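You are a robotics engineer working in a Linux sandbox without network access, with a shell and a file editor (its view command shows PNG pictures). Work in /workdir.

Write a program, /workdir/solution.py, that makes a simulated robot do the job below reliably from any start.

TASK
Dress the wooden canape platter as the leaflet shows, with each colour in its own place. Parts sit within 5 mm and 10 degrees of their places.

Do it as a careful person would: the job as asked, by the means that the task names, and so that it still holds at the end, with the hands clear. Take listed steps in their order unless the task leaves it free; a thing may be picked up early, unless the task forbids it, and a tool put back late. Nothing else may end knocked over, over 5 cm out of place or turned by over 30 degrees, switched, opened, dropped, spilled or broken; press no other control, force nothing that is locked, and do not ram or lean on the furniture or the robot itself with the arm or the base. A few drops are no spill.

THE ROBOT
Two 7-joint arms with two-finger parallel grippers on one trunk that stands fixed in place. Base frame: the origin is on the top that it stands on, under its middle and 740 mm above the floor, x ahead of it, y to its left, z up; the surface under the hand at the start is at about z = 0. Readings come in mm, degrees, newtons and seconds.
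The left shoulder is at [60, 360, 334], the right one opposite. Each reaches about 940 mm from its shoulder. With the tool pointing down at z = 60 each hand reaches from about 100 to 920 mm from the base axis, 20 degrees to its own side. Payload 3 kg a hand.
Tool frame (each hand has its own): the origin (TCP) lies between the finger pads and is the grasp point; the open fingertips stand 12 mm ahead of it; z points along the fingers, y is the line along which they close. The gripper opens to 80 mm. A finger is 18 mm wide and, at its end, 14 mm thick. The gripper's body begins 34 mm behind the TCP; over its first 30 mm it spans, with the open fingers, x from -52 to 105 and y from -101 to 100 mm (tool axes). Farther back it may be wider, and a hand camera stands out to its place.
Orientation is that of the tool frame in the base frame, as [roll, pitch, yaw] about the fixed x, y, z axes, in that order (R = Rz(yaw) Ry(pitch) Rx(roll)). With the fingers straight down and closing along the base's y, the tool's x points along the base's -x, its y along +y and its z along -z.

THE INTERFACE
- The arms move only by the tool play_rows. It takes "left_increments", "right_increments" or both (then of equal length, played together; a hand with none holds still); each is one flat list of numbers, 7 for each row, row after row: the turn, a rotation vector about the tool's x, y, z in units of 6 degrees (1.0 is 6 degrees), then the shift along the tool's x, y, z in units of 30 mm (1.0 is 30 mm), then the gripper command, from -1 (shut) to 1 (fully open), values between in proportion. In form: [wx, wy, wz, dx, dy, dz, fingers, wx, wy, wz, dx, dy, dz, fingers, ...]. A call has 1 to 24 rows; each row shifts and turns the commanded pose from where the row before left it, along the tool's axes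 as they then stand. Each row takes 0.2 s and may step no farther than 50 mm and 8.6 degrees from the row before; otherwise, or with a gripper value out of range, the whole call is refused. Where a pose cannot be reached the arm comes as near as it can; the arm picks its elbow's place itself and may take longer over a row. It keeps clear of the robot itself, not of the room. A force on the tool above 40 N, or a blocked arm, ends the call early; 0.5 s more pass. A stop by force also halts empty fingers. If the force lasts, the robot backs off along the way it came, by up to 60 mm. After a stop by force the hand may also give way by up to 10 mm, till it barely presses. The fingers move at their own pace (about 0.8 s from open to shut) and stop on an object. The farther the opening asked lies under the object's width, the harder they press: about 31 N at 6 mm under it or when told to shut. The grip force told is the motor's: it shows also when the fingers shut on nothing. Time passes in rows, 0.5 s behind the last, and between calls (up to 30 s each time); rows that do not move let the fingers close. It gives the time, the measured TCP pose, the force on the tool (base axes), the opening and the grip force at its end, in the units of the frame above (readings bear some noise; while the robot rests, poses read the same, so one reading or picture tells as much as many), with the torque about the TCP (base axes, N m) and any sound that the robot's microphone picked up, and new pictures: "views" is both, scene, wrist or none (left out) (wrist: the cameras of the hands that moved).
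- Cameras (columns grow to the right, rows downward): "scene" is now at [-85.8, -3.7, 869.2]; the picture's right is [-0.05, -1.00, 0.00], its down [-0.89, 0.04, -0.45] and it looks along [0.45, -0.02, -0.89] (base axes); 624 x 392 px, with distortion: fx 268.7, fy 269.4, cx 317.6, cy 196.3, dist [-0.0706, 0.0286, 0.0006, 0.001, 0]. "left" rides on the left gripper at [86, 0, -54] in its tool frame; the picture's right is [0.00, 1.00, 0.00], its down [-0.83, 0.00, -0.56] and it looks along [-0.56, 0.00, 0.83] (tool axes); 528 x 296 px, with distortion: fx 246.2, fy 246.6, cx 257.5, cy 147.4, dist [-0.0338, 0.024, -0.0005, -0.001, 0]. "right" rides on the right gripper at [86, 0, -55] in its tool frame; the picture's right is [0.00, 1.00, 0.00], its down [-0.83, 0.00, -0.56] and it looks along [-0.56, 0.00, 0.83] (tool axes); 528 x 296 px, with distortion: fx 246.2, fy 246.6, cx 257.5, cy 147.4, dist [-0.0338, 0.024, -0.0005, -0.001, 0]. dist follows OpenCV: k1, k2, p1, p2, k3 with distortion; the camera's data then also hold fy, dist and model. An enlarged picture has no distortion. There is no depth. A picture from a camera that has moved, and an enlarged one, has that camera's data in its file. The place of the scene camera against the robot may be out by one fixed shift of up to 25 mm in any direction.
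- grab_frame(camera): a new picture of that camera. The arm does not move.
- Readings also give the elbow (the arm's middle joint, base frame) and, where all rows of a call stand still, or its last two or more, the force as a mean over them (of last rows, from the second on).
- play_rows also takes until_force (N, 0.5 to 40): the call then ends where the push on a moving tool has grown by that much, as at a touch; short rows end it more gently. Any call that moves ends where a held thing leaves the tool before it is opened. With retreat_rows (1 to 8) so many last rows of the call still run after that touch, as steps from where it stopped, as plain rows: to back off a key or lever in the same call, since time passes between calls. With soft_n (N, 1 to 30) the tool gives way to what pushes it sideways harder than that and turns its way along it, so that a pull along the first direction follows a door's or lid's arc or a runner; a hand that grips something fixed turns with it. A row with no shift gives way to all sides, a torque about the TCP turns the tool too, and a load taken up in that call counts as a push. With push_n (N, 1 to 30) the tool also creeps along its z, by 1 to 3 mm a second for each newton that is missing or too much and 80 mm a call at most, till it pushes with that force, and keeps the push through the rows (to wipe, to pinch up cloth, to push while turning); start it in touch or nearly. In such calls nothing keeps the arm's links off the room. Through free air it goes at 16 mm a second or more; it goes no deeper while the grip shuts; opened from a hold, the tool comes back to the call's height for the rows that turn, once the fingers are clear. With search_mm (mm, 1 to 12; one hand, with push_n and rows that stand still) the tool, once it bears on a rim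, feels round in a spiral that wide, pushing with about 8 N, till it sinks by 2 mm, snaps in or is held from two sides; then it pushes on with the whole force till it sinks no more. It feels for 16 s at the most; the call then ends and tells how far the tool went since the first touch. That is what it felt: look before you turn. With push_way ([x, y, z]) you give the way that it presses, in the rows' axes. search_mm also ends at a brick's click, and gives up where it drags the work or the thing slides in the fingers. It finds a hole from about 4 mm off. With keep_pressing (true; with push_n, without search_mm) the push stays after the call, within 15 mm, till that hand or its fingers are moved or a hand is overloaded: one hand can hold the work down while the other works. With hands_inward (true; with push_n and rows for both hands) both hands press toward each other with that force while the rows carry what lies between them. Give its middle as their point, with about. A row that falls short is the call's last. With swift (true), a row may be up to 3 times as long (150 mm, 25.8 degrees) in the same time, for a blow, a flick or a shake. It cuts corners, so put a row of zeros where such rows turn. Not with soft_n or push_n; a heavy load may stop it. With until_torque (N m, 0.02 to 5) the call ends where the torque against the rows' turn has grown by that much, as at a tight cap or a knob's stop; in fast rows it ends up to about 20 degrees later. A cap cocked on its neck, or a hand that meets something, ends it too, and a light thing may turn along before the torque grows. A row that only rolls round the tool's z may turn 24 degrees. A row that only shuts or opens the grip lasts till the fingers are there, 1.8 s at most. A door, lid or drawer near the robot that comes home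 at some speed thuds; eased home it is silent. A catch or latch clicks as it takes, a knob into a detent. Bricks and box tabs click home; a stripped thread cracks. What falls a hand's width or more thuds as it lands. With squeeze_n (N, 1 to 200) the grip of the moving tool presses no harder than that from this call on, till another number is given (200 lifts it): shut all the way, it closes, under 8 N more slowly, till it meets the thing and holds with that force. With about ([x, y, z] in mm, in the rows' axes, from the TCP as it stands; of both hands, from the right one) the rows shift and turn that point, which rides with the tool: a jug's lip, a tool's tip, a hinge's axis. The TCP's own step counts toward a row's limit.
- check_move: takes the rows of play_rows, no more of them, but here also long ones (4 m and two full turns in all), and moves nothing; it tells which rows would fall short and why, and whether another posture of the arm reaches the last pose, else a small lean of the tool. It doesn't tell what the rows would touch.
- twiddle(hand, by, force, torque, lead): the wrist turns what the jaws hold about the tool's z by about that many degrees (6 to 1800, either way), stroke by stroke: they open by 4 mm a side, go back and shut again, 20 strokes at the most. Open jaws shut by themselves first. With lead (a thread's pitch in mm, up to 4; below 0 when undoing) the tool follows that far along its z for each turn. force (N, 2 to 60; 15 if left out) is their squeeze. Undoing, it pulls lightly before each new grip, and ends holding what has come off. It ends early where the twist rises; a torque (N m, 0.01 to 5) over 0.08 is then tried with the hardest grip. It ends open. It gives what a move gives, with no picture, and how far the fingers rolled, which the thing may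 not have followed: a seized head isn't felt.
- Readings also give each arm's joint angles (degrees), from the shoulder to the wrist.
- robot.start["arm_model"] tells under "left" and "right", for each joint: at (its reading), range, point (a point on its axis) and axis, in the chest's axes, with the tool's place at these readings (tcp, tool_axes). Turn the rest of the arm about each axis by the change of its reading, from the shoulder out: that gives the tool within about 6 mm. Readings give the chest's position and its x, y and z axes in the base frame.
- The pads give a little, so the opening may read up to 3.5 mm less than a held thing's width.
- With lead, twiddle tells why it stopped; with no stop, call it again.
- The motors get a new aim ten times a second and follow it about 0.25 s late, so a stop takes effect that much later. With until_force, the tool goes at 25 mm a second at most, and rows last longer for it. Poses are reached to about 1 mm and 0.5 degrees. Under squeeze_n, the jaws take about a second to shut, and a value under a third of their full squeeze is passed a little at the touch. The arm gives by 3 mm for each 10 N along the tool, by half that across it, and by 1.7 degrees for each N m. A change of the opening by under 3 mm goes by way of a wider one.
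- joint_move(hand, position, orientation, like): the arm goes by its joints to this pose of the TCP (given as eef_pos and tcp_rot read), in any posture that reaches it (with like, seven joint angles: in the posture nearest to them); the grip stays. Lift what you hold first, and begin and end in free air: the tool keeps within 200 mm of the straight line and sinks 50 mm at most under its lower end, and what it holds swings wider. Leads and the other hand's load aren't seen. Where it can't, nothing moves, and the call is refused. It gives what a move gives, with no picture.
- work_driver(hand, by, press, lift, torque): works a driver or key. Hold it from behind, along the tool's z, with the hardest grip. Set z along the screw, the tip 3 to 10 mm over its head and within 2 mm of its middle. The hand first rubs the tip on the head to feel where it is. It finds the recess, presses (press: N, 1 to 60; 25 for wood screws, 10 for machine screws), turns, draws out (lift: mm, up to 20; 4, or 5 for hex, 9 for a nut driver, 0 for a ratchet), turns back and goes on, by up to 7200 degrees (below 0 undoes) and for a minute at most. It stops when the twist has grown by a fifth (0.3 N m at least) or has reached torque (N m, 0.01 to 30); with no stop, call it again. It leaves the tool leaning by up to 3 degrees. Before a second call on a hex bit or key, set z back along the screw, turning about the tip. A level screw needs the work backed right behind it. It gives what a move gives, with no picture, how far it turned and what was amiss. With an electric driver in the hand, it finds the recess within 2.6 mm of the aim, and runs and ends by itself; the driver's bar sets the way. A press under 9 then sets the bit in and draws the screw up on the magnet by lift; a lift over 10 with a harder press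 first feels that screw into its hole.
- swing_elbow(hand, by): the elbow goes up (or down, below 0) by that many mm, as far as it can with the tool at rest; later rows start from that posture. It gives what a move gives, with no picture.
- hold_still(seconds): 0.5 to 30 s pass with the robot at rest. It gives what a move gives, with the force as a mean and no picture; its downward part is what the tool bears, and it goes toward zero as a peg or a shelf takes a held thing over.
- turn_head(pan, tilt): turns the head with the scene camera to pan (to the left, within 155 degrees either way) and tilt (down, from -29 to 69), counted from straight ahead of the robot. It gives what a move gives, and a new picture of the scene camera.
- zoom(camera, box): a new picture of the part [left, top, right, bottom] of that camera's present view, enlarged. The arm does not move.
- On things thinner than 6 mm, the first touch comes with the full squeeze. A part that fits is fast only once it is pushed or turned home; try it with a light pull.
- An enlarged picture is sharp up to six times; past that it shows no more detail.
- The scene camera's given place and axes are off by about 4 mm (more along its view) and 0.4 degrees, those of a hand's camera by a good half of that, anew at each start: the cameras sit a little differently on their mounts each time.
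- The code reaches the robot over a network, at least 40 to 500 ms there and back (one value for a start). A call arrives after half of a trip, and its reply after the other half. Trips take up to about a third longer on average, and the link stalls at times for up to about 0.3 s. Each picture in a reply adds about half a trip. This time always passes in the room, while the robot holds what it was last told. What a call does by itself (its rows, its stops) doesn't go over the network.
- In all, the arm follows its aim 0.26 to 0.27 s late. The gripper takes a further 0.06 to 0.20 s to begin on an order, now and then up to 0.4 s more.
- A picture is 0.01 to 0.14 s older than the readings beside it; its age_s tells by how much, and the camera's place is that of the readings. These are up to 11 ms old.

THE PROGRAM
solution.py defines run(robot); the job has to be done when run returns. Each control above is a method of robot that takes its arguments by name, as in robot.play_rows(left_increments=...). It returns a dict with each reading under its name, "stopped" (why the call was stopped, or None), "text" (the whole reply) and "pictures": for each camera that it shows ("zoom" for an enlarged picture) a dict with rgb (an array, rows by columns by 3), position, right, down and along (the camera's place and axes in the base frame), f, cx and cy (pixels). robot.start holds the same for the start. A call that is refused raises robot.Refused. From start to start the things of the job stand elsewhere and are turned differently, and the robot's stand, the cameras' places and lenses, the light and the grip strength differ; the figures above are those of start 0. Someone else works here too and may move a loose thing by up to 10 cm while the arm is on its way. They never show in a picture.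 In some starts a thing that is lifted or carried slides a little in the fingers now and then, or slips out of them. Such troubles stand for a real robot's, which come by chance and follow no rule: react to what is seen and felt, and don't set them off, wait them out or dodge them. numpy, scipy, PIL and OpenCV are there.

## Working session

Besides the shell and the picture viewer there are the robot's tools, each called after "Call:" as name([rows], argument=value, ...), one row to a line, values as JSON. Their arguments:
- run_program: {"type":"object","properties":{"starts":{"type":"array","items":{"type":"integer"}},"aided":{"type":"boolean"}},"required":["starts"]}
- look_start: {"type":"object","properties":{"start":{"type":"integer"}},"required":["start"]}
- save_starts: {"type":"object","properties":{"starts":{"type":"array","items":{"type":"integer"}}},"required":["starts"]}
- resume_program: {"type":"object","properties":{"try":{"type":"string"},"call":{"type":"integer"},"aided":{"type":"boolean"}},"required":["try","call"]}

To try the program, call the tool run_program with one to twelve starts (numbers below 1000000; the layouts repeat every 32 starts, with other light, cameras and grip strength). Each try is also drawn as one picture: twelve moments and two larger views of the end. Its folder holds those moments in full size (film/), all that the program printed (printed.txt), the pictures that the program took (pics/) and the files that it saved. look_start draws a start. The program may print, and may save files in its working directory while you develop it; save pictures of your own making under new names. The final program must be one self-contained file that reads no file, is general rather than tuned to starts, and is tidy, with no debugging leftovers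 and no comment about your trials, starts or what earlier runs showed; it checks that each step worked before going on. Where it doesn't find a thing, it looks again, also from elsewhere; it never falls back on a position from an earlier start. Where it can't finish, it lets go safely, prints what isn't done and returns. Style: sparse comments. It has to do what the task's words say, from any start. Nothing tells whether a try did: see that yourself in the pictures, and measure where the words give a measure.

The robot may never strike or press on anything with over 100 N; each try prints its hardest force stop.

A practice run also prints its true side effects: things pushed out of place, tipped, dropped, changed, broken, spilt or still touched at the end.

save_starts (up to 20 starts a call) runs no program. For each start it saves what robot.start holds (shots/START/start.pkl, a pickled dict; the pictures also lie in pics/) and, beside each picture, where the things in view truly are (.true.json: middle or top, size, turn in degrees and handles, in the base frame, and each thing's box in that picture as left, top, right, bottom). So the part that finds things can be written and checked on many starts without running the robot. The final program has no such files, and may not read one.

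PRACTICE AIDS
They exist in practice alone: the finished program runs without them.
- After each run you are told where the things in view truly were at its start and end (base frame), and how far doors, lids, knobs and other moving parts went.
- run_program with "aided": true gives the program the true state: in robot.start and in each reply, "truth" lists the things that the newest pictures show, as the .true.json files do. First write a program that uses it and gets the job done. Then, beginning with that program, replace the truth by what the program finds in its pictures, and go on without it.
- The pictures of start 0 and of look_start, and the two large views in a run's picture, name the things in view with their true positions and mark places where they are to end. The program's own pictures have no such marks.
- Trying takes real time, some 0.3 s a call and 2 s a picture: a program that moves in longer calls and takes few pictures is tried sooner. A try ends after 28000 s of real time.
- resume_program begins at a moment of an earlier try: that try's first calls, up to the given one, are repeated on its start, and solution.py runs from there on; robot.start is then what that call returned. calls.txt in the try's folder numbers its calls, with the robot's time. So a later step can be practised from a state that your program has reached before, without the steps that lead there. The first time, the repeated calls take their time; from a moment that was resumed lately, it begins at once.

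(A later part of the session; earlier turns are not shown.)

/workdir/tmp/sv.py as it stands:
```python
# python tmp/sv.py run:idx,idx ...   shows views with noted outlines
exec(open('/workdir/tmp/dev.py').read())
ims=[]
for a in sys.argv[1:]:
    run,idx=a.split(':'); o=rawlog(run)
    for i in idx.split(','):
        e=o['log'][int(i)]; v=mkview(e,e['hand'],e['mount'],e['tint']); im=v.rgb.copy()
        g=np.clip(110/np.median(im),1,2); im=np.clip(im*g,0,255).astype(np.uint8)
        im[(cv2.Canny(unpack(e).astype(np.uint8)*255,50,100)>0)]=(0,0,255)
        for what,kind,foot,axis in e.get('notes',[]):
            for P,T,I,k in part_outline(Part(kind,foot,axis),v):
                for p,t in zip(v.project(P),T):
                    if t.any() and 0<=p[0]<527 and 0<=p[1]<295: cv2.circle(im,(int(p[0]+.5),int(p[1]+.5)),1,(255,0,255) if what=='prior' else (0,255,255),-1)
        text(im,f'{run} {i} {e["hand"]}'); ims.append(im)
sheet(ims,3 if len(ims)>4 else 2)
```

```bash
cd /workdir && awk 'NR>125' runs/044_start640/log.txt | grep -v "leaflet\|way up\|PRINT the beetroot was" | cut -c1-150 | awk '{ $1=""; print }' | tail -62; python tmp/sv.py 044_start640:47,49,51,62,112,114; ls runs/044_start640/pics | grep zoom | head -3
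```

```text
 v66] hover beetroot left [ 456.9 -223.7 14.1] tilt 179.7 yaw -174.4 score 0.97
 v66] lowered [0.1 0.2 0.3] False
 v66] shut 36.8
 v69] plan beetroot left [ 459.5 -227.8 13.7] (np.float64(16.8), False, array([ 59., 26., -76.]), 53)
 v70] hover beetroot left [ 458.3 -227.6 14. ] tilt 179.6 yaw -161.5 score 0.97
 v70] lowered [-0. 0.9 -0.1] False
 v70] shut 34.7
 v73] plan beetroot left [ 459.8 -229.5 13.7] (np.float64(16.7), False, array([ 61., 21., -76.]), 53)
 v74] hover beetroot left [ 458.8 -229.5 14.1] tilt 179.8 yaw 177.1 score 0.97
 v74] lowered [0.1 0.4 1.2] False
 v74] shut 34.0
 v77] plan beetroot left [ 460.6 -232.2 13.8] (np.float64(16.4), False, array([ 58., 28., -76.]), 53)
 v78] hover beetroot left [ 459.1 -232.5 14.1] tilt 179.6 yaw 176.2 score 0.97
 v78] lowered [ 0.2 1.2 -0.6] False
 v78] shut 35.0
 v81] plan beetroot left [ 461.2 -235.3 13.8] (np.float64(16.6), False, array([ 60., 25., -76.]), 53)
 v82] hover beetroot left [ 460.3 -235.3 14.1] tilt 179.7 yaw 179.0 score 0.97
 v82] lowered [ 0.1 -0.5 0.2] False
 v82] shut 35.0
 v85] plan beetroot left [ 461. -238.2 13.7] (np.float64(16.9), False, array([ 60., 24., -77.]), 53)
 v86] hover beetroot left [ 461.6 -238.3 13.7] tilt 179.4 yaw -179.4 score 1.00
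 v86] lowered [ 0.8 -0.6 0.7] False
 v86] shut 34.0
 v89] plan beetroot left [ 461. -242. 13.6] (np.float64(16.8), False, array([ 60., 23., -77.]), 53)
 v90] hover beetroot left [ 462. -242.1 13.8] tilt 179.5 yaw -168.1 score 1.00
 v90] lowered [-0.4 0.9 -0.3] False
 v90] shut 34.5
 v93] plan beetroot left [ 462.6 -244.6 14. ] (np.float64(16.6), False, array([ 63., 14., -76.]), 53)
 v94] hover beetroot left [ 462.1 -244.3 14.2] tilt 179.8 yaw -172.8 score 0.97
 v94] lowered [-0.7 -0.2 -0.4] False
 v94] shut 33.8
 v97] plan beetroot left [ 463.7 -247. 13.9] (np.float64(16.6), False, array([ 63., 14., -76.]), 53)
 v98] hover beetroot left [ 462.7 -246.9 14.2] tilt 179.7 yaw -165.9 score 0.97
 v98] lowered [-0.5 -0. 0.1] False
 v98] shut 33.6
 v101] plan beetroot left [ 464.2 -248.9 13.8] (np.float64(16.5), False, array([ 64., 10., -76.]), 53)
 v102] hover beetroot left [ 463.2 -248.7 14.3] tilt 179.9 yaw 178.5 score 0.97
 v102] lowered [ 1.4 -0.1 -0. ] False
 v102] shut 32.5
 v105] plan beetroot left [ 464.9 -250.4 13.8] (np.float64(16.6), False, array([ 60., 25., -76.]), 53)
 v106] hover beetroot left [ 463.3 -251.1 14.2] tilt 179.8 yaw 168.9 score 0.97
 v106] lowered [ 1.2 -0.4 -0.1] False
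 v106] shut 34.7
 v109] plan beetroot left [ 465.7 -255. 14.1] (np.float64(16.7), False, array([ 62., 19., -76.]), 53)
 v110] hover beetroot left [ 465.1 -254.9 14.3] tilt 179.7 yaw -152.9 score 0.97
 v110] lowered [ 0.6 -0.6 1.7] False
 v110] shut 33.6
 v113] plan beetroot left [ 466.2 -257.8 13.9] (np.float64(16.5), False, array([ 64., -2., -76.]), 53)
 v114] hover beetroot left [ 465.5 -257.9 14.4] tilt 180.0 yaw 46.7 score 0.97
 v114] lowered [-0.1 0.3 -0.4] False
 v114] shut 31.1
 v114] aside [230. -9.1 21.1]
 v114] PRINT the beetroot slipped out of the fingers
 v115] platter [390. 0.6 -90.2] 0.81 0.5007654927135521
 v115] placed beetroot left [360.5 109.8 29.5] tilt 0.0 yaw 137.6 score 1.00 | off [-0. 1.5 0. ]
 v115] placed cucumber left [360.4 36.5 29.5] tilt 0.0 yaw 88.3 score 1.00 | off [0.1 0.2 0. ]
 v115] placed tart left [359.5 -34.9 22.3] tilt 0.0 yaw 27.8 score 1.00 | off [-0.6 0.8 0. ]
 v115] placed cucumber left [ 358.2 -108. 29.5] tilt 0.0 yaw 149.5 score 1.00 | off [-1.8 -0.3 0. ]
 v115] PRINT Giving up: the beetroot cannot be put in its place
 v115] PRINT Not done: the platter lacks beetroot, mozzarella, tomato, mozzarella, tomato, salmon, avocado, avocado, salmon.
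 v115] real 1618 cpu 298 MB 150
244_zoom.json
244_zoom.png
265_zoom.json
```

View /workdir/tmp/g.png

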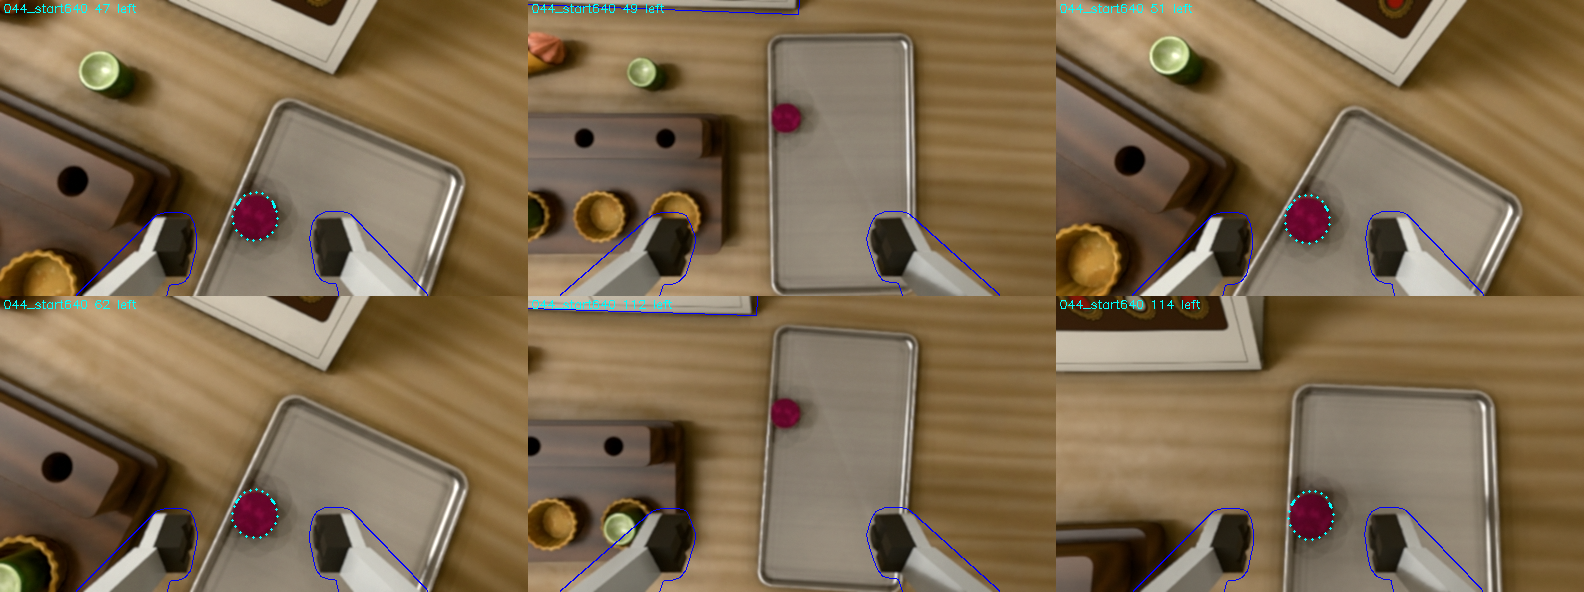

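```bash
cd /workdir && grep -n "mozzarella" runs/044_start646/log.txt | cut -c1-210 | head -48; grep -n -B8 -A6 "beetroot does not go" runs/044_start646/log.txt | cut -c1-200
```

```text
8:[110s v14]   stock mozzarella [ 195.9 -742.7   11.2] tilt 0.0 yaw -127.4 1.00 428
19:[110s v14]   stock mozzarella [ 629.8 -598.9   11.3] tilt 0.0 yaw 147.4 1.00 420
105:[666s v55] plan mozzarella right [ 630.3 -599.2   11.9] (np.float64(5.9), True, array([ 18.,  48., -86.]), 47)
106:[678s v56] hover mozzarella right [ 629.7 -600.6   11.6] tilt 0.0 yaw 9.2 score 0.02  
107:[678s v56] PRINT the mozzarella is no longer where it was
108:[700s v57] plan mozzarella right [ 195.3 -742.5   11.7] (np.float64(3.3), True, array([-19.,  16., -97.]), 47)
109:[707s v58] hover mozzarella right [ 194.8 -741.8   12.7] tilt 0.0 yaw 93.7 score 1.00  
112:[728s v59] held mozzarella right [ 326.1 -241.7  113.4] tilt 12.1 yaw 30.5 score 1.00  | shift(tool) [ 1.6  0.1 -0.8] prior tilt 0.2 yaw 57.5  open 21.6 s0 0.46
113:[728s v59] PRINT the mozzarella does not go into its place
117:[755s v60] placed mozzarella right [ 327.1 -240.9   46.8] tilt 0.0 yaw 0.0 score 0.00  | off [0. 0. 0.]
120:[755s v60] placed mozzarella right [ 323.1 -384.9   46.8] tilt 0.0 yaw 0.0 score 0.00  | off [0. 0. 0.]
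123:[790s v61] plan mozzarella right [ 574.3 -750.3   11.7] (np.float64(3.2), True, array([ -4.,  24., -97.]), 47)
124:[799s v62] hover mozzarella right [ 574.2 -749.5   12.5] tilt 0.0 yaw 131.7 score 1.00  
127:[821s v63] held mozzarella right [ 325.4 -241.   113.2] tilt 12.2 yaw -171.0 score 0.79  | shift(tool) [ 1.9  0.  -1.2] prior tilt 0.1 yaw -127.7  open 21.4 s0 0.46
128:[824s v64] held mozzarella right [ 326.5 -240.7  111.8] tilt 0.3 yaw -156.3 score 0.79  | shift(tool) [-0.  0. -0.] prior tilt 0.3 yaw -156.7  open 21.4 s0 0.79
131:[838s v65] PRINT the mozzarella does not go into its place
148:[940s v71] plan mozzarella right [ 630.2 -599.3   11.9] (np.float64(6.0), True, array([ 18.,  48., -86.]), 47)
149:[952s v72] hover mozzarella right [ 629.9 -599.9   11.6] tilt 0.0 yaw -163.5 score 0.07  
150:[952s v72] PRINT the mozzarella is no longer where it was
151:[987s v73] plan mozzarella right [ 570.1 -747.9   11.7] (np.float64(4.5), True, array([ -0., -47., -88.]), 47)
152:[996s v74] hover mozzarella right [ 570.4 -748.2   12.4] tilt 0.0 yaw -37.6 score 1.00  
155:[1017s v75] held mozzarella right [ 322.4 -384.9  111.8] tilt 0.2 yaw 128.7 score 0.80  | shift(tool) [ 0.4 -0.1  0.2] prior tilt 0.2 yaw 131.4  open 21.9 s0 0.80
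157:[1032s v76] placed mozzarella right [ 323.2 -385.    46.9] tilt 0.0 yaw 160.7 score 1.00  | off [ 0.1 -0.2  0. ]
167:[1115s v81] plan mozzarella right [ 630.4 -599.2   11.9] (np.float64(5.9), True, array([ 18.,  48., -86.]), 47)
168:[1127s v82] hover mozzarella right [ 629.9 -599.9   11.6] tilt 0.0 yaw -169.7 score 0.12  
169:[1127s v82] PRINT the mozzarella is no longer where it was
171:[1150s v84] plan mozzarella right [ 630.1 -599.4   11.9] (np.float64(5.9), True, array([ 18.,  48., -86.]), 47)
172:[1162s v85] hover mozzarella right [ 630.1 -599.8   11.5] tilt 0.0 yaw -152.5 score 0.16  
173:[1162s v85] PRINT the mozzarella is no longer where it was
175:[1186s v87] plan mozzarella right [ 630.4 -598.9   12. ] (np.float64(5.8), True, array([ 18.,  48., -86.]), 47)
176:[1199s v88] hover mozzarella right [ 629.7 -600.2   11.7] tilt 0.0 yaw 178.9 score 0.14  
177:[1199s v88] PRINT the mozzarella is no longer where it was
179:[1222s v90] plan mozzarella right [ 630.1 -599.2   11.9] (np.float64(5.9), True, array([ 18.,  48., -86.]), 47)
180:[1234s v91] hover mozzarella right [ 630.1 -599.8   11.7] tilt 0.0 yaw -145.6 score 0.09  
181:[1234s v91] PRINT the mozzarella is no longer where it was
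183:[1258s v93] plan mozzarella right [ 630.7 -599.6   11.8] (np.float64(5.8), True, array([ 18.,  48., -86.]), 47)
184:[1271s v94] hover mozzarella right [ 630.  -599.5   11.6] tilt 0.0 yaw -114.3 score 0.07  
185:[1271s v94] PRINT the mozzarella is no longer where it was
187:[1293s v96] plan mozzarella right [ 630.  -599.2   11.9] (np.float64(5.7), True, array([ 18.,  48., -86.]), 47)
188:[1305s v97] hover mozzarella right [ 630.1 -600.2   11.6] tilt 0.0 yaw -173.6 score 0.07  
189:[1305s v97] PRINT the mozzarella is no longer where it was
191:[1330s v99] plan mozzarella right [ 630.  -598.8   11.9] (np.float64(5.8), True, array([ 18.,  48., -86.]), 47)
192:[1342s v100] hover mozzarella right [ 630.3 -599.9   11.4] tilt 0.0 yaw -143.9 score 0.09  
193:[1342s v100] PRINT the mozzarella is no longer where it was
195:[1366s v102] plan mozzarella right [ 629.9 -599.    11.9] (np.float64(5.8), True, array([ 18.,  48., -86.]), 47)
196:[1378s v103] hover mozzarella right [ 629.9 -600.1   11.5] tilt 0.0 yaw 117.8 score 0.07  
197:[1378s v103] PRINT the mozzarella is no longer where it was
199:[1402s v105] plan mozzarella right [ 630.  -599.2   11.8] (np.float64(5.7), True, array([ 18.,  48., -86.]), 47)
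68-[439s v40] held cucumber right [ 325.1 -312.5   95.2] tilt 0.1 yaw -175.9 score 1.00  | shift(tool) [ 0.4 -0.  -0.3] prior tilt 0.1 yaw 140.4  open 28.2 s0 1.00
69-[450s v40] lowered [0.3 0.3 1.4] True
70-[454s v41] placed cucumber right [ 325.1 -312.4   29.5] tilt 0.0 yaw 102.0 score 1.00  | off [0.  0.6 0. ]
71-[459s v42] leaflet 0 [ 531.3 -352.2   -0.1] [ 0.8 -0.  -0. ] 0.25
72-[459s v42] plan beetroot right [ 463.5 -357.    10.4] (np.float64(6.4), True, array([-24.,  -4., -97.]), 53)
73-[467s v43] hover beetroot right [ 464.2 -357.     9.4] tilt 0.1 yaw 100.6 score 0.83  
74-[478s v43] lowered [-1.  -0.1 -0.1] False
75-[482s v43] shut 28.3
76:[484s v43] PRINT the beetroot does not go into its place
77-[484s v43] aside [ 570.9 -748.    26.2]
78-[500s v43] lowered [0.5 0.3 0.9] True
79-[510s v44] platter [ 354.  -350.8  -91.6] 0.92 1.0954202541158
80-[510s v44] placed beetroot right [ 325.6 -240.3   29.5] tilt 0.0 yaw 170.9 score 1.00  | off [-1.5  0.6  0. ]
81-[510s v44] placed cucumber right [ 324.8 -312.2   29.5] tilt 0.0 yaw 77.7 score 1.00  | off [-0.3  0.7  0. ]
82-[510s v44] placed tart right [ 322.9 -385.    22.3] tilt 0.0 yaw 5.3 score 1.00  | off [-0.2 -0.1  0. ]
```

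```bash
cd /workdir && sed -n 110,147p runs/044_start646/log.txt | cut -c1-180; python tmp/sv.py 044_start646:55,56,59,63,64,65
```

```text
[718s v58] lowered [ 0.5 -0.  -0.5] False
[721s v58] shut 21.6
[728s v59] held mozzarella right [ 326.1 -241.7  113.4] tilt 12.1 yaw 30.5 score 1.00  | shift(tool) [ 1.6  0.1 -0.8] prior tilt 0.2 yaw 57.5  open 21.6 s0 0.46
[728s v59] PRINT the mozzarella does not go into its place
[728s v59] aside [ 571.9 -748.8   16.6]
[744s v59] lowered [-0.5  0.9  5.3] True
[755s v60] platter [ 354.1 -350.8  -91.6] 0.92 1.0395310575334904
[755s v60] placed mozzarella right [ 327.1 -240.9   46.8] tilt 0.0 yaw 0.0 score 0.00  | off [0. 0. 0.]
[755s v60] placed beetroot right [ 325.6 -240.4   29.5] tilt 0.0 yaw 146.1 score 0.93  | off [-1.4  0.5  0. ]
[755s v60] placed cucumber right [ 324.8 -312.4   29.5] tilt 0.0 yaw 84.9 score 1.00  | off [-0.2  0.6  0. ]
[755s v60] placed mozzarella right [ 323.1 -384.9   46.8] tilt 0.0 yaw 0.0 score 0.00  | off [0. 0. 0.]
[755s v60] placed beetroot right [ 321.9 -384.4   29.5] tilt 0.0 yaw 147.9 score 1.00  | off [-1.2  0.4  0. ]
[755s v60] placed cucumber right [ 320.2 -457.8   29.5] tilt 0.0 yaw 166.9 score 1.00  | off [-0.9 -1.   0. ]
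[790s v61] plan mozzarella right [ 574.3 -750.3   11.7] (np.float64(3.2), True, array([ -4.,  24., -97.]), 47)
[799s v62] hover mozzarella right [ 574.2 -749.5   12.5] tilt 0.0 yaw 131.7 score 1.00  
[810s v62] lowered [-0.2  0.3 -1. ] False
[813s v62] shut 21.4
[821s v63] held mozzarella right [ 325.4 -241.   113.2] tilt 12.2 yaw -171.0 score 0.79  | shift(tool) [ 1.9  0.  -1.2] prior tilt 0.1 yaw -127.7  open 21.4 s0 0.46
[824s v64] held mozzarella right [ 326.5 -240.7  111.8] tilt 0.3 yaw -156.3 score 0.79  | shift(tool) [-0.  0. -0.] prior tilt 0.3 yaw -156.7  open 21.4 s0 0.79
[834s v64] lowered [0.7 0.8 4.9] True
[838s v65] platter [ 353.8 -350.   -91.8] 0.88 0.7158913662973825
[838s v65] PRINT the mozzarella does not go into its place
[838s v65] aside [ 572.9 -750.4   16.3]
[856s v65] lowered [ 0.  -0.   4.8] True
[870s v66] platter [ 354.1 -350.8  -91.6] 0.92 1.1037356758740828
[870s v66] placed beetroot right [ 326.2 -240.1   29.5] tilt 0.0 yaw 131.7 score 1.00  | off [-0.8  0.9  0. ]
[870s v66] placed cucumber right [ 325.  -312.4   29.5] tilt 0.0 yaw 77.0 score 1.00  | off [-0.1  0.6  0. ]
[870s v66] placed beetroot right [ 321.8 -384.5   29.5] tilt 0.0 yaw 150.3 score 1.00  | off [-1.3  0.4  0. ]
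[870s v66] placed cucumber right [ 320.2 -457.9   29.5] tilt 0.0 yaw 169.8 score 1.00  | off [-0.8 -1.   0. ]
[882s v67] leaflet 0 [ 531.1 -352.2   -0.1] [0.8 0.1 0. ] 0.7333333333333333
[882s v67] plan tomato right [ 478.5 -419.9   10.7] (np.float64(3.8), True, array([-23.,   8., -97.]), 47)
[890s v68] hover tomato right [ 479.2 -419.3   10.4] tilt 0.0 yaw -22.0 score 1.00  
[901s v68] lowered [-0.5  0.5 -0.7] False
[904s v68] shut 21.7
[909s v69] held tomato right [ 324.3 -312.8  111.7] tilt 0.2 yaw 36.2 score 1.00  | shift(tool) [-0.1  0.1 -0. ] prior tilt 0.2 yaw 35.5  open 21.7 s0 1.00
[919s v69] lowered [-0.4 -0.7  1.5] True
[923s v70] placed tomato right [ 324.6 -311.8   46.9] tilt 0.0 yaw 173.4 score 1.00  | off [-0.4  1.1  0. ]
[940s v71] leaflet 0 [ 531.9 -352.1   -0.1] [-0.4  0.  -0. ] 0.7317073170731708
```

View /workdir/tmp/g.png

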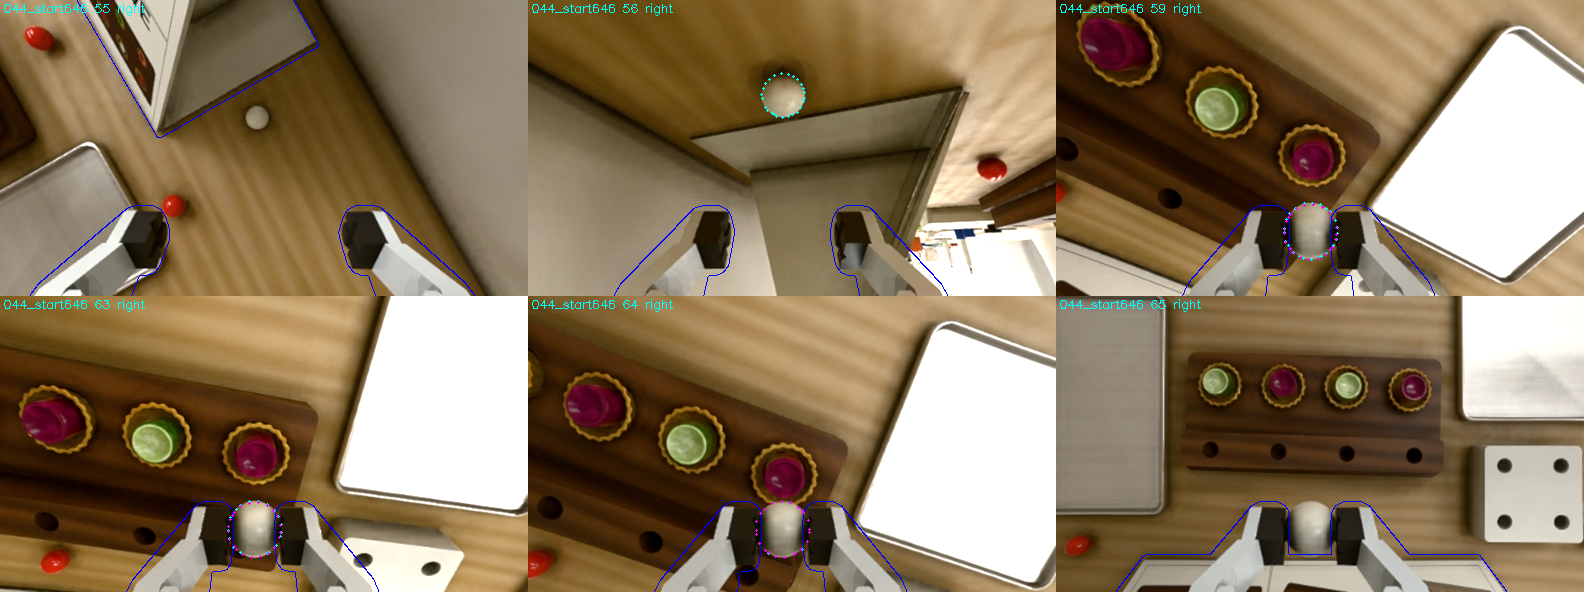

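```bash
cd /workdir && cat src/d_view.py
```

```text
# ---------------------------------------------------------------- pictures

def tints(rgb):
    """Red less green, green less blue, and brightness; shade changes the first two little."""
    r, g, b = np.moveaxis(rgb.astype(np.float32), -1, 0)
    return np.stack([r - g, g - b, (r + g + b) / 3], -1)


def table_tint(rgb, guess=None):
    """The table's colour in this picture: the commonest one near the guess."""
    colours = cv2.blur(tints(rgb), (3, 3))[::2, ::2].reshape(-1, 3)
    a, b, light = colours.T
    if guess is None:
        usable = (light > 65) & (light < 190)
        guess = np.median(colours[usable & (a > 5) & (b > 0.8 * a) & (a + b > np.percentile((a + b)[usable], 55))], 0)
    for radius in (14, 12, 10):
        near = (light > 55) & (light < 190) & (np.hypot(a - guess[0], b - guess[1]) < radius)
        if near.mean() > 0.03:
            guess = np.median(colours[near], 0)
    return guess


# Colours as they differ from the table's: hue, its tolerance, and the least and greatest strength.
COLOUR = {"tart": (60, 28, 16, FAR), "avocado": (124, 16, 28, FAR), "cucumber": (160, 22, 20, FAR),
          "salmon": (-4, 17, 27, 66), "tomato": (-10, 16, 62, FAR), "beetroot": (-56, 34, 38, FAR),
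          "mozzarella": (218, 24, 10, 28), "table": (0, FAR, 0, 10)}


def likeness(kind, colour):
    """How well each colour fits a kind of thing, from 0 to 1."""
    hue, tolerance, least, most = COLOUR[kind]
    a, b, light = np.moveaxis(colour, -1, 0)
    strength, off = np.hypot(a, b), np.abs((np.degrees(np.arctan2(b, a)) - hue + 180) % 360 - 180)
    like = ramp(off, tolerance + 4, tolerance - 4) * ramp(strength, 1.12 * most, 0.88 * most)
    like *= ramp(strength, 0.8 * least - 1, 1.2 * least)
    return like * ramp(light, 35, 55) if kind in ("table", "mozzarella", "salmon") else like


def read(image, pixels):
    """Values between pixel centres; zero outside the picture."""
    flat = pixels.reshape(-1, 2).astype(np.float32)
    rows = np.resize(flat, (len(flat) // 1024 + 1, 1024, 2))
    values = cv2.remap(image, rows, None, cv2.INTER_LINEAR).reshape(-1, *image.shape[2:])
    return values[:len(flat)].reshape(pixels.shape[:-1] + image.shape[2:])


class View:
    """A hand camera's picture. tool and mount are (position, axes): of the tool, and of the camera on it."""

    def __init__(self, picture, tool, opening, mount, tint):
        self.focal = np.array([picture["f"], picture.get("fy", picture["f"])])
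        self.middle = np.array([picture["cx"], picture["cy"]])
        self.lens = picture.get("dist", np.zeros(5))
        self.tool, self.opening = tool, opening
        self.position, self.axes = tool[0] + tool[1] @ mount[0], tool[1] @ mount[1]
        self.tint = table_tint(picture["rgb"], tint)
        self.raw = cv2.GaussianBlur(tints(picture["rgb"]), (0, 0), 0.6)
        self.colour, light = self.raw.copy(), self.raw[..., 2:]
        self.colour[..., :2] -= self.tint[:2] * (1 - np.exp(-light / 25))
        self.colour[..., :2] *= 120 / (np.minimum(light, 110) + 30)
        self.open = np.ones(self.colour.shape[:2], np.float32)
        for finger in np.split(fingers(opening), 2):
            pad = finger[:, 2] > -6
            for piece in (finger[pad], finger[~pad | (np.abs(finger[:, 1]) > opening / 2 + 8)]):
                self.hide(np.c_[piece[:, :3] @ tool[1].T + tool[0], piece[:, 3]])
        self.unmasked = self.open.copy()

    def project(self, points):
        local = (points - self.position) @ self.axes
        depth = np.maximum(local[..., 2], 1e-3)
        x, y = np.clip(local[..., 0] / depth, -20, 20), np.clip(local[..., 1] / depth, -20, 20)
        k1, k2, p1, p2, k3 = self.lens
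        r = np.minimum(x * x + y * y, 1.7)
        grow = 1 + r * (k1 + r * (k2 + r * k3))
        bent = [x * grow + 2 * p1 * x * y + p2 * (r + 2 * x * x), y * grow + p1 * (r + 2 * y * y) + 2 * p2 * x * y]
        return np.stack(bent, -1) * self.focal + self.middle

    def hide(self, solid):
        """Mark what lies behind the hull of these balls as out of sight."""
        solid = solid[(solid[:, :3] - self.position) @ self.axes[:, 2] > 1.2 * solid[:, 3] + 20]
        if len(solid):
            ray = unit(solid[:, :3] - self.position)
            across = unit(np.cross(ray, self.axes[:, 0]))
            rims = ring(10)[:, :2] @ np.stack([across, np.cross(ray, across)], 1) * (solid[:, 3, None, None] + 1.5)
            pixels = self.project(solid[:, None, :3] + rims).reshape(-1, 2)
            cv2.fillConvexPoly(self.open, cv2.convexHull(pixels.round().astype(np.int32)), 0)

    def without(self, parts):
        view = copy(self)
        view.open = self.open.copy()
        for part in parts:
            view.hide(part.balls() + [0, 0, 0, 1])
        return view

    def at(self, image, points):
        return read(image, self.project(points))

    def sees(self, points):
        return self.at(self.open, points) > 0.99

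    def like(self, kind):
        light = self.colour[..., 2] / np.float32(self.tint[2])
        if kind == "dark":
            return ramp(light, 0.72, 0.55) * (1 - 0.5 * self.like("table"))
        if kind == "paper":
            return ramp(light, 0.9, 1.1) * (1 - self.like("table"))
        if kind == "shaded table":
            tone = (self.raw[..., 0] + 1j * self.raw[..., 1]) / complex(*self.tint[:2]) * (self.tint[2] + 25) / (self.raw[..., 2] + 25)
            return ramp(tone.real, 0.85, 1.05) * ramp(np.abs(np.angle(tone)), 0.45, 0.35) * ramp(light, 1.05, 0.9)
        if kind == "mozzarella on steel":  # it is a little yellower than the tray around it
            yellow = np.clip(4 * self.colour[..., 1] + 200, 0, 255)
            return self.like("mozzarella") * ramp(yellow - cv2.medianBlur(yellow.astype(np.uint8), 41), 6, 16)
        return likeness(kind, self.colour)


def find_edges(view, points, tangents, inward, span, kind):
    """Search across a model's outline for the picture's edge: its pixel, normal and strength.

    inward holds points on the side of the edge that has the colour of kind, or is the darker one.
    """
    pixels = view.project(points)
    normals = unit(view.project(points + 0.5 * tangents) - pixels)[:, ::-1] * [1, -1]
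    normals *= np.sign(((pixels - view.project(inward)) * normals).sum(1))[:, None]
    steps = np.arange(-span - 3, span + 3.01, 0.5)
    lines = pixels[:, None] + steps[:, None] * normals[:, None]
    colour = read(view.colour, lines)
    slope = ndimage.gaussian_filter1d(read(view.raw, lines), 1.2, axis=1, order=1) * 2
    if kind == "dark":
        strength = 60 * slope[..., 2] / (colour[..., 2] + 20)
    else:
        like, pale = likeness(kind, colour), kind == "mozzarella"
        if SHAPE[kind] == "cone":
            like = np.maximum(like, likeness("tart", colour))
        inner, outer = np.maximum(np.roll(like, 3, 1), np.roll(like, 5, 1)), np.roll(like, -4, 1)
        if kind == "tart":  # the glare of a tray fades pastry to the table's colour
            wood = likeness("table", colour)
            inner = np.maximum(inner, 0.6 * np.roll(wood, 4, 1) * (1 - np.roll(wood, -4, 1)))
        strength = length(slope * [1, 1, 1 if pale else 0.2]) * inner * (1 - (0.8 if pale else 0.9) * outer)
        if pale:  # against steel, the edge is where the yellow falls off
            strength -= 4 * inner * outer * ndimage.gaussian_filter1d(colour[..., 1], 1.2, axis=1, order=1)
    strength *= read(view.open, lines) > 0.99
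    peak = (strength * (1 - 0.4 * (steps / (span + 2)) ** 2))[:, 6:-6].argmax(1) + 6
    before, best, after = (strength[np.arange(len(peak)), peak + k] for k in (-1, 0, 1))
    shift = np.clip(0.5 * (before - after) / np.minimum(before + after - 2 * best, -1e-6), -1, 1)
    return pixels + (steps[peak] + 0.5 * shift)[:, None] * normals, normals, best


def fit_outline(views, outline, start, slack, spans):
    """Fit a model to edges. Gives its numbers and, for each view, the share of its outline that was met.

    outline(numbers, view) lists pieces (points, tangents, inward points, kind), with zero tangents
    where the outline is not to be seen. slack is how far each number is expected to stray from start;
    spans are the widths of the search, in pixels.
    """
    start, slack = np.array(start, float), np.array(slack, float)
    x, each = np.zeros(len(start)), np.eye(len(start))

    def pieces(x):
        return [(k, *piece) for k, view in enumerate(views) for piece in outline(start + x * slack, view)]

    def misses(model):
        return ((np.concatenate([views[k].project(points) for k, points, *_ in model]) - pixels) * normals).sum(1)

    for span in spans:
        model = pieces(x)
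        found = [(*find_edges(views[k], points, tangents, inward, span, kind), tangents.any(1),
                  views[k].sees(points), np.full(len(points), k)) for k, points, tangents, inward, kind in model]
        pixels, normals, strength, facing, seen, owner = (np.concatenate(column) for column in zip(*found))
        good = facing & seen & (strength > 2.5)
        miss = misses(model)
        slopes = np.stack([misses(pieces(x + 0.01 * way)) - miss for way in each], 1) / 0.01
        for soft in np.geomspace(span, 0.3 + 0.12 * span, 6):
            weighted = slopes.T * good / (1 + (miss / soft) ** 2)
            step = -np.linalg.solve(weighted @ slopes + each, weighted @ miss + x)
            x, miss = x + step, miss + slopes @ step
    met, in_sight, whole = (np.bincount(owner, mask) for mask in (good & (np.abs(miss) < 0.65 * span), facing & seen, facing))
    return start + x * slack, met / np.maximum(in_sight, 0.3 * whole + 1)
```

```bash
cd /workdir && for s in 642 648 651 659; do echo == $s; grep -B4 -A5 "was not caught" runs/044_start$s/log.txt | grep -v leaflet | cut -c1-150; done; echo == 657; grep -A4 "plan mozz" runs/044_start657/log.txt | cut -c1-200 | head -12; grep "placed mozz" runs/044_start657/log.txt | cut -c1-150;  grep -B1 "placed mozz" runs/044_start657/log.txt | grep lowered
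```

```text
== 642
[601s v57] plan mozzarella right [ 299.3 -494.6   11.6] (np.float64(3.4), True, array([-19.,  16., -97.]), 47)
[608s v58] hover mozzarella right [ 299.4 -494.    12.4] tilt 0.0 yaw -58.0 score 1.00  
[618s v58] lowered [ 0.   0.2 -0. ] False
[622s v58] shut 0.2
[625s v58] PRINT the mozzarella was not caught
[654s v60] plan mozzarella right [ 352.2 -558.6   11.7] (np.float64(2.7), True, array([-24.,   4., -97.]), 47)
[662s v61] hover mozzarella right [ 352.1 -558.7   12.4] tilt 0.0 yaw 168.5 score 1.00  
[672s v61] lowered [-0.3  0.4 -0.6] False
[676s v61] shut 21.4
[681s v62] held mozzarella right [ 359.9 -136.4  112. ] tilt 0.1 yaw -13.7 score 0.63  | shift(tool) [ 0.5 -0.1  0.4] prior tilt 0.1 yaw -5.1  open 21
== 648
[120s v18] plan tart right [288.6 144.6  10.9] (np.float64(3.9), True, array([ 12., -21., -97.]), 64)
[126s v19] hover tart right [288.5 144.7  10.6] tilt 0.0 yaw -131.2 score 1.00  
[135s v19] lowered [-0.1 -0.4 -0.3] False
[140s v19] shut 0.0
[143s v19] PRINT the tart was not caught
[150s v20] plan tart right [137.9  81.1   7.1] (np.float64(3.3), True, array([   0.,    0., -100.]), 73)
[155s v21] hover tart right [138.5  82.1   6.5] tilt 0.0 yaw -46.3 score 0.91  
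[164s v21] lowered [0.1 1.3 1.1] False
[167s v21] shut 49.0
[171s v22] held tart right [405.6 -76.3  88. ] tilt 0.4 yaw -151.4 score 0.72  | shift(tool) [ 0.4 -0.1 -0.9] prior tilt 0.0 yaw -84.3  open 49.0 s0 0
== 651
[379s v45] plan cucumber left [ 358.7 -312.9   14.6] (np.float64(2.5), True, array([  -0.,   -0., -100.]), 53)
[386s v46] hover cucumber left [ 359.1 -313.3   14.5] tilt 0.1 yaw 29.0 score 0.97  
[395s v46] lowered [-0.1  0.8 -0.8] False
[398s v46] shut 0.0
[401s v46] PRINT the cucumber was not caught
[414s v49] way up cucumber [ 0. -0.  1.]
[414s v49] plan cucumber left [ 375.7 -215.9   14.4] (np.float64(2.1), True, array([  -0.,    0., -100.]), 53)
[419s v50] hover cucumber left [ 376.3 -216.2   14.2] tilt 0.1 yaw -29.3 score 0.97  
[428s v50] lowered [ 2.3 -0.5  1. ] False
[431s v50] shut 28.1
== 659
[607s v49] plan mozzarella right [ 599.7 -731.1   11.6] (np.float64(3.1), True, array([-12., -21., -97.]), 47)
[614s v50] hover mozzarella right [ 601.1 -732.6   12.8] tilt 0.0 yaw -1.5 score 1.00  
[625s v50] lowered [ 0.   0.1 -0.3] False
[629s v50] shut 0.1
[633s v50] PRINT the mozzarella was not caught
[657s v52] plan mozzarella right [ 204.1 -482.1   12.1] (np.float64(5.7), True, array([-58.,  33., -74.]), 47)
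[665s v53] hover mozzarella right [ 203.6 -482.1   13.1] tilt 0.0 yaw -4.0 score 1.00  
[675s v53] lowered [0. 0. 0.] False
[678s v53] shut 21.3
[683s v54] held mozzarella right [ 360.4 -291.5  112. ] tilt 0.3 yaw -4.2 score 0.73  | shift(tool) [ 0.2 -0.  -0. ] prior tilt 0.3 yaw -3.8  open 21.
== 657
[492s v50] plan mozzarella right [ 579.4 -291.8   12.1] (np.float64(2.6), True, array([  4.,  24., -97.]), 47)
[499s v51] hover mozzarella right [ 580.3 -291.3   12.6] tilt 0.0 yaw 102.7 score 1.00  
[510s v51] lowered [ 0.2  1.  -0.6] False
[512s v51] shut 21.5
[519s v52] held mozzarella right [443.6  36.5 112. ] tilt 0.2 yaw -160.7 score 0.63  | shift(tool) [ 0.4 -0.   0.4] prior tilt 0.2 yaw -158.0  open 21.5 s0 0.63
--
[592s v59] plan mozzarella left [ 178.3 -212.2   11.9] (np.float64(3.3), True, array([-24.,  -4., -97.]), 47)
[599s v60] hover mozzarella left [ 177.3 -212.9   12.8] tilt 0.0 yaw -170.4 score 1.00  
[610s v60] lowered [ 0.1 -0.1 -0.5] False
[613s v60] shut 21.7
[618s v61] held mozzarella left [297.6  38.1 112.6] tilt 11.6 yaw -23.7 score 0.79  | shift(tool) [ 1.6 -0.  -0.4] prior tilt 0.1 yaw -70.0  open 21.7 s0 0.42
[535s v53] placed mozzarella right [443.5  36.8  46.9] tilt 0.0 yaw -29.7 score 1.00  | off [ 0.4 -0.1  0. ]
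[634s v63] placed mozzarella left [300.7  32.9  46.9] tilt 0.0 yaw -44.0 score 1.00  | off [ 1.6 -3.7  0. ]
[640s v64] placed mozzarella left [300.   33.5  46.8] tilt 0.0 yaw 126.5 score 1.00  | off [ 0.9 -3.   0. ]
[716s v69] placed mozzarella right [443.6  36.8  46.9] tilt 0.0 yaw 132.9 score 1.00  | off [ 0.5 -0.1  0. ]
[716s v69] placed mozzarella right [300.   33.1  46.9] tilt 0.0 yaw 174.6 score 1.00  | off [ 0.9 -3.5  0. ]
[1036s v90] placed mozzarella left [443.3  37.1  46.8] tilt 0.0 yaw -129.7 score 1.00  | off [0.2 0.1 0. ]
[1036s v90] placed mozzarella left [299.7  34.1  46.8] tilt 0.0 yaw 131.7 score 1.00  | off [ 0.6 -2.5  0. ]
[531s v52] lowered [-0.2  0.4  1.8] True
[630s v62] lowered [-0.1 -1.3  3.1] True
```

```bash
cd /workdir && for s in 643 645 648; do echo == $s; grep -A6 "plan cucumber" runs/044_start$s/log.txt | cut -c1-190 | grep -v "^--"; grep "placed cucumber" runs/044_start$s/log.txt | tail -n +3 | cut -c1-130; done
```

```text
== 643
[364s v39] plan cucumber left [279.8 -89.4  11.1] (np.float64(2.9), True, array([  -0.,   -0., -100.]), 53)
[371s v40] hover cucumber left [279.8 -89.7  11.3] tilt 0.0 yaw 44.2 score 1.00  
[381s v40] lowered [0.6 0.3 0.4] False
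[384s v40] shut 28.7
[388s v41] held cucumber left [359.9  86.2  95. ] tilt 0.1 yaw 10.2 score 1.00  | shift(tool) [ 0.4 -0.  -0. ] prior tilt 0.0 yaw 67.5  open 28.7 s0 1.00
[399s v41] lowered [ 0.2 -0.4  0.8] True
[403s v42] placed cucumber left [360.9  86.3  29.5] tilt 0.0 yaw 178.8 score 1.00  | off [0.8 0.2 0. ]
[457s v47] plan cucumber left [ 454.2 -363.3   10.7] (np.float64(3.8), True, array([ 18., -16., -97.]), 53)
[464s v48] hover cucumber left [ 455.1 -363.    10.6] tilt 0.1 yaw 35.4 score 1.00  
[474s v48] lowered [ 0.1  0.5 -0.4] False
[477s v48] shut 28.4
[485s v49] held cucumber left [360. -58.  95.] tilt 0.1 yaw 88.4 score 0.95  | shift(tool) [-0.1  0.1 -0.7] prior tilt 0.2 yaw 158.7  open 28.4 s0 0.95
[496s v49] lowered [ 0.  -0.5  0.1] False
[499s v50] placed cucumber left [359.5 -58.1  29.5] tilt 0.0 yaw 60.5 score 1.00  | off [-0.6 -0.2  0. ]
[508s v51] placed cucumber left [359.9  86.4  29.5] tilt 0.0 yaw 57.0 score 1.00  | off [-0.1  0.3  0. ]
[508s v51] placed cucumber left [359.6 -58.1  29.5] tilt 0.0 yaw -173.4 score 1.00  | off [-0.6 -0.1  0. ]
[699s v66] placed cucumber left [359.7 -58.   29.5] tilt 0.0 yaw -81.8 score 1.00  | off [-0.4 -0.   0. ]
== 645
[387s v39] plan cucumber left [525.3  50.3  10.2] (np.float64(2.1), True, array([   0.,    0., -100.]), 53)
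[394s v40] hover cucumber left [525.5  49.1  10.4] tilt 0.1 yaw -115.2 score 0.73  
[402s v40] lowered [0.6 0.1 1.4] False
[405s v40] shut 28.7
[410s v41] held cucumber left [360.1  35.6  95. ] tilt 0.2 yaw 79.0 score 0.82  | shift(tool) [-0.1  0.2 -0.7] prior tilt 0.2 yaw 61.7  open 28.7 s0 0.82
[419s v41] lowered [ 0.5 -0.5  0.6] False
[422s v42] placed cucumber left [360.6  34.2  29.5] tilt 0.0 yaw 51.4 score 1.00  | off [ 0.7 -1.6  0. ]
[483s v47] plan cucumber left [ 193.1 -264.8   10.4] (np.float64(3.6), True, array([-21., -12., -97.]), 53)
[491s v48] hover cucumber left [ 193.7 -264.4   10.7] tilt 0.0 yaw -3.1 score 0.70  
[500s v48] lowered [1.3 0.2 0.1] False
[503s v48] shut 28.3
[507s v49] held cucumber left [ 360.4 -107.8   95.4] tilt 0.5 yaw 31.8 score 0.82  | shift(tool) [-0.6  0.1 -0.8] prior tilt 0.3 yaw 44.1  open 28.3 s0 0.82
[516s v49] lowered [-0.4  0.1  0.1] False
[519s v50] placed cucumber left [ 359.4 -107.4   29.5] tilt 0.0 yaw 83.0 score 1.00  | off [-1.1  0.8  0. ]
[526s v51] placed cucumber left [360.1  34.4  29.5] tilt 0.0 yaw -74.9 score 1.00  | off [ 0.2 -1.4  0. ]
[526s v51] placed cucumber left [ 359.5 -108.1   29.5] tilt 0.0 yaw 109.2 score 1.00  | off [-0.9  0.1  0. ]
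== 648
[341s v38] plan cucumber left [ 116.5 -233.7   11. ] (np.float64(5.7), True, array([-22., -38., -90.]), 53)
[350s v39] hover cucumber left [ 116.5 -233.4   11. ] tilt 0.0 yaw -33.4 score 1.00  
[359s v39] lowered [-1.1 -0.2  0.7] False
[362s v39] shut 28.8
[368s v40] held cucumber left [405.9 -74.9  94.8] tilt 0.3 yaw 64.3 score 0.91  | shift(tool) [ 0.6 -0.2 -0.4] prior tilt 0.2 yaw 95.4  open 28.8 s0 0.91
[377s v40] lowered [-1.4 -2.1  0.8] False
[381s v41] placed cucumber left [403.  -78.5  29.5] tilt 0.0 yaw 91.9 score 0.93  | off [-2.4 -2.6  0. ]
[458s v46] plan cucumber right [ 235.3 -476.8   11. ] (np.float64(6.1), True, array([-40.,  33., -86.]), 53)
[469s v47] hover cucumber right [ 235.7 -477.7   11.3] tilt 0.1 yaw -52.1 score 1.00  
[478s v47] lowered [ 0.2 -1.  -1. ] False
[481s v47] shut 28.1
[487s v48] held cucumber right [261.4 -77.3  94.8] tilt 0.3 yaw 60.9 score 0.86  | shift(tool) [ 0.3 -0.  -0.1] prior tilt 0.2 yaw 72.7  open 28.1 s0 0.86
[496s v48] lowered [0.5 0.2 1.2] False
[499s v49] placed cucumber right [260.9 -79.   29.5] tilt 0.0 yaw 93.4 score 0.93  | off [-0.6 -1.1  0. ]
[506s v50] placed cucumber right [404.3 -77.8  29.5] tilt 0.0 yaw 176.0 score 1.00  | off [-1.1 -1.9  0. ]
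[506s v50] placed cucumber right [260.9 -78.2  29.5] tilt 0.0 yaw 131.7 score 1.00  | off [-0.5 -0.3  0. ]
```

```bash
cd /workdir && for s in 643 645 648 652; do echo == $s; grep -A6 "plan tomato" runs/044_start$s/log.txt | cut -c1-200 | grep -v "^--\|leaflet"; done
```

```text
== 643
[561s v56] plan tomato left [228.   20.2  10.5] (np.float64(2.3), True, array([-12.,  21., -97.]), 47)
[568s v57] hover tomato left [228.7  19.5  10. ] tilt 0.0 yaw -41.6 score 1.00  
[579s v57] lowered [1.  0.8 0.6] False
[581s v57] shut 21.8
[586s v58] held tomato left [359.   86.6 113.3] tilt 12.3 yaw -30.2 score 0.67  | shift(tool) [ 1.5 -0.  -1.3] prior tilt 0.1 yaw -29.2  open 21.8 s0 0.46
[596s v58] lowered [0.2 0.5 0.3] False
[600s v59] placed tomato left [360.1  86.6  46.8] tilt 0.0 yaw 177.4 score 1.00  | off [0.1 0.5 0. ]
[661s v64] plan tomato left [ 222.3 -336.7   10.7] (np.float64(4.9), True, array([-43.,  -8., -90.]), 47)
[672s v65] hover tomato left [ 221.8 -336.9   10.5] tilt 0.0 yaw 9.3 score 0.61  
[683s v65] lowered [-0.5 -0.1  0.3] False
[686s v65] shut 21.9
[689s v65] stopped play_rows stopped in row 7 (left hand): the held thing left the tool; the commanded pose is now the measured one
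[691s v65] left 0.2
[691s v65] PRINT the tomato slipped out of the fingers
[707s v68] plan tomato left [ 222.7 -335.2   10.7] (np.float64(4.5), True, array([-16., -19., -97.]), 47)
[718s v69] hover tomato left [ 222.7 -336.2   11.1] tilt 0.0 yaw 61.2 score 0.68  
[729s v69] lowered [0.2 0.2 0. ] False
[732s v69] shut 21.8
[738s v70] held tomato left [358.9 -58.9 110.2] tilt 0.5 yaw -13.0 score 0.15  | shift(tool) [-1.  -0.1  1.8] prior tilt 0.3 yaw -76.2  open 21.7 s0 0.12
[749s v70] lowered [-0.5 -0.4  1. ] True
[753s v71] placed tomato left [361.5 -60.6  46.8] tilt 0.0 yaw 149.6 score 0.63  | off [ 1.4 -2.7 -0. ]
== 645
[570s v56] plan tomato left [171.6 -15.3  10.8] (np.float64(2.8), True, array([-19.,  16., -97.]), 47)
[577s v57] hover tomato left [171.9 -15.7  10.8] tilt 0.0 yaw -91.5 score 1.00  
[586s v57] lowered [ 1.8  0.1 -0.3] False
[589s v57] shut 21.7
[593s v58] held tomato left [359.6  35.3 111.9] tilt 0.3 yaw 2.5 score 1.00  | shift(tool) [ 0.1 -0.1  0.2] prior tilt 0.3 yaw 2.0  open 21.7 s0 1.00
[602s v58] lowered [-0.4 -0.5  1.3] True
[606s v59] placed tomato left [361.   32.5  46.9] tilt 0.0 yaw 158.5 score 1.00  | off [ 1.1 -3.3  0. ]
[649s v64] plan tomato left [ 248.9 -133.8   10.7] (np.float64(2.0), True, array([  -0.,   -0., -100.]), 47)
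[656s v65] hover tomato left [ 250.  -134.3   10.5] tilt 0.0 yaw -97.6 score 1.00  
[665s v65] lowered [-0.6 -0.1  0.6] False
[668s v65] shut 21.6
[671s v66] held tomato left [ 360.1 -107.9  112.4] tilt 0.2 yaw -16.7 score 1.00  | shift(tool) [ 0.2  0.  -0.3] prior tilt 0.2 yaw -17.1  open 21.6 s0 1.00
[680s v66] lowered [-0.8 -0.4 -0.5] False
[683s v67] placed tomato left [ 358.9 -108.6   46.8] tilt 0.0 yaw 2.0 score 1.00  | off [-1.5 -0.3  0. ]
== 648
[554s v56] plan tomato right [ 518.6 -208.6   10.9] (np.float64(3.4), True, array([  -0.,    0., -100.]), 47)
[560s v57] hover tomato right [ 519. -209.   10.] tilt 0.0 yaw -2.0 score 1.00  
[570s v57] lowered [-0.4  0.1 -0.3] False
[573s v57] shut 21.7
[576s v58] held tomato right [405.3 -75.8 112.3] tilt 0.1 yaw 82.0 score 1.00  | shift(tool) [-0.1  0.1 -0.6] prior tilt 0.1 yaw 87.8  open 21.7 s0 1.00
[585s v58] lowered [-0.2  0.7 -0.1] False
[588s v59] placed tomato right [405.  -77.1  46.8] tilt 0.0 yaw 8.4 score 1.00  | off [-0.4 -1.3 -0. ]
[656s v64] plan tomato right [ 419.9 -389.9   14.5] (np.float64(2.9), True, array([-16.,  19., -97.]), 47)
[662s v65] hover tomato right [ 420.1 -390.    14.2] tilt 0.0 yaw 56.4 score 1.00  
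[671s v65] lowered [0.1 0.5 0.3] False
[674s v65] shut 21.8
[678s v66] held tomato right [260.6 -77.9 111.2] tilt 0.2 yaw 18.5 score 1.00  | shift(tool) [ 0.  -0.   0.1] prior tilt 0.2 yaw 18.9  open 21.8 s0 1.00
[687s v66] lowered [-0.  -0.7  0.8] False
[690s v67] placed tomato right [262.2 -81.1  46.9] tilt 0.0 yaw 159.1 score 1.00  | off [ 0.8 -3.2  0. ]
== 652
[454s v57] plan tomato right [ 529.3 -242.5   10.8] (np.float64(2.4), True, array([  -0.,   -0., -100.]), 47)
[460s v58] hover tomato right [ 529.8 -241.9   10.6] tilt 0.0 yaw 84.8 score 1.00  
[469s v58] lowered [ 0.2 -0.3 -0. ] False
[472s v58] shut 22.3
[476s v59] held tomato right [347.6 -65.6 110.9] tilt 25.3 yaw 73.3 score 0.81  | shift(tool) [-0.9 -0.1  1.2] prior tilt 0.1 yaw 160.6  open 22.3 s0 0.39
[481s v60] held tomato right [347.8 -66.4 112.8] tilt 0.3 yaw 101.2 score 0.82  | shift(tool) [-0.2 -0.1 -0.7] prior tilt 0.3 yaw 102.4  open 22.3 s0 0.82
[490s v60] lowered [-0.4 -0.   2. ] True
[603s v70] plan tomato right [ 630.  -439.7   10.7] (np.float64(2.5), True, array([ -8.,  23., -97.]), 47)
[609s v71] hover tomato right [ 630.  -440.3   10.3] tilt 0.0 yaw -179.0 score 1.00  
[618s v71] lowered [ 0.7 -0.5  1.2] False
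[620s v71] shut 21.7
[626s v72] held tomato right [ 350.6 -210.4  111.8] tilt 0.4 yaw 112.8 score 1.00  | shift(tool) [ 0.1 -0.   0.1] prior tilt 0.4 yaw 113.9  open 21.2 s0 1.00
[635s v72] lowered [0.5 0.1 0.7] False
[638s v73] placed tomato right [ 351.9 -211.5   46.9] tilt 0.0 yaw 170.7 score 1.00  | off [ 0.9 -1.   0. ]
[650s v77] plan tomato right [350.3 -63.2  46.9] (np.float64(5.8), True, array([-24.,   0., -97.]), 47)
[658s v78] hover tomato right [351.2 -62.9  47.5] tilt 0.0 yaw -137.3 score 1.00  
[667s v78] lowered [ 1.1 -0.4 -1.6] False
[670s v78] shut 21.7
[673s v79] held tomato right [347.5 -66.2 111.3] tilt 0.1 yaw -12.1 score 0.80  | shift(tool) [ 0.2 -0.   0.6] prior tilt 0.1 yaw -11.8  open 21.7 s0 0.80
[682s v79] lowered [ 0.3 -0.1  1.7] True
[685s v80] placed tomato right [348.3 -64.5  46.9] tilt 0.0 yaw -168.9 score 1.00  | off [0.6 2.1 0. ]
```

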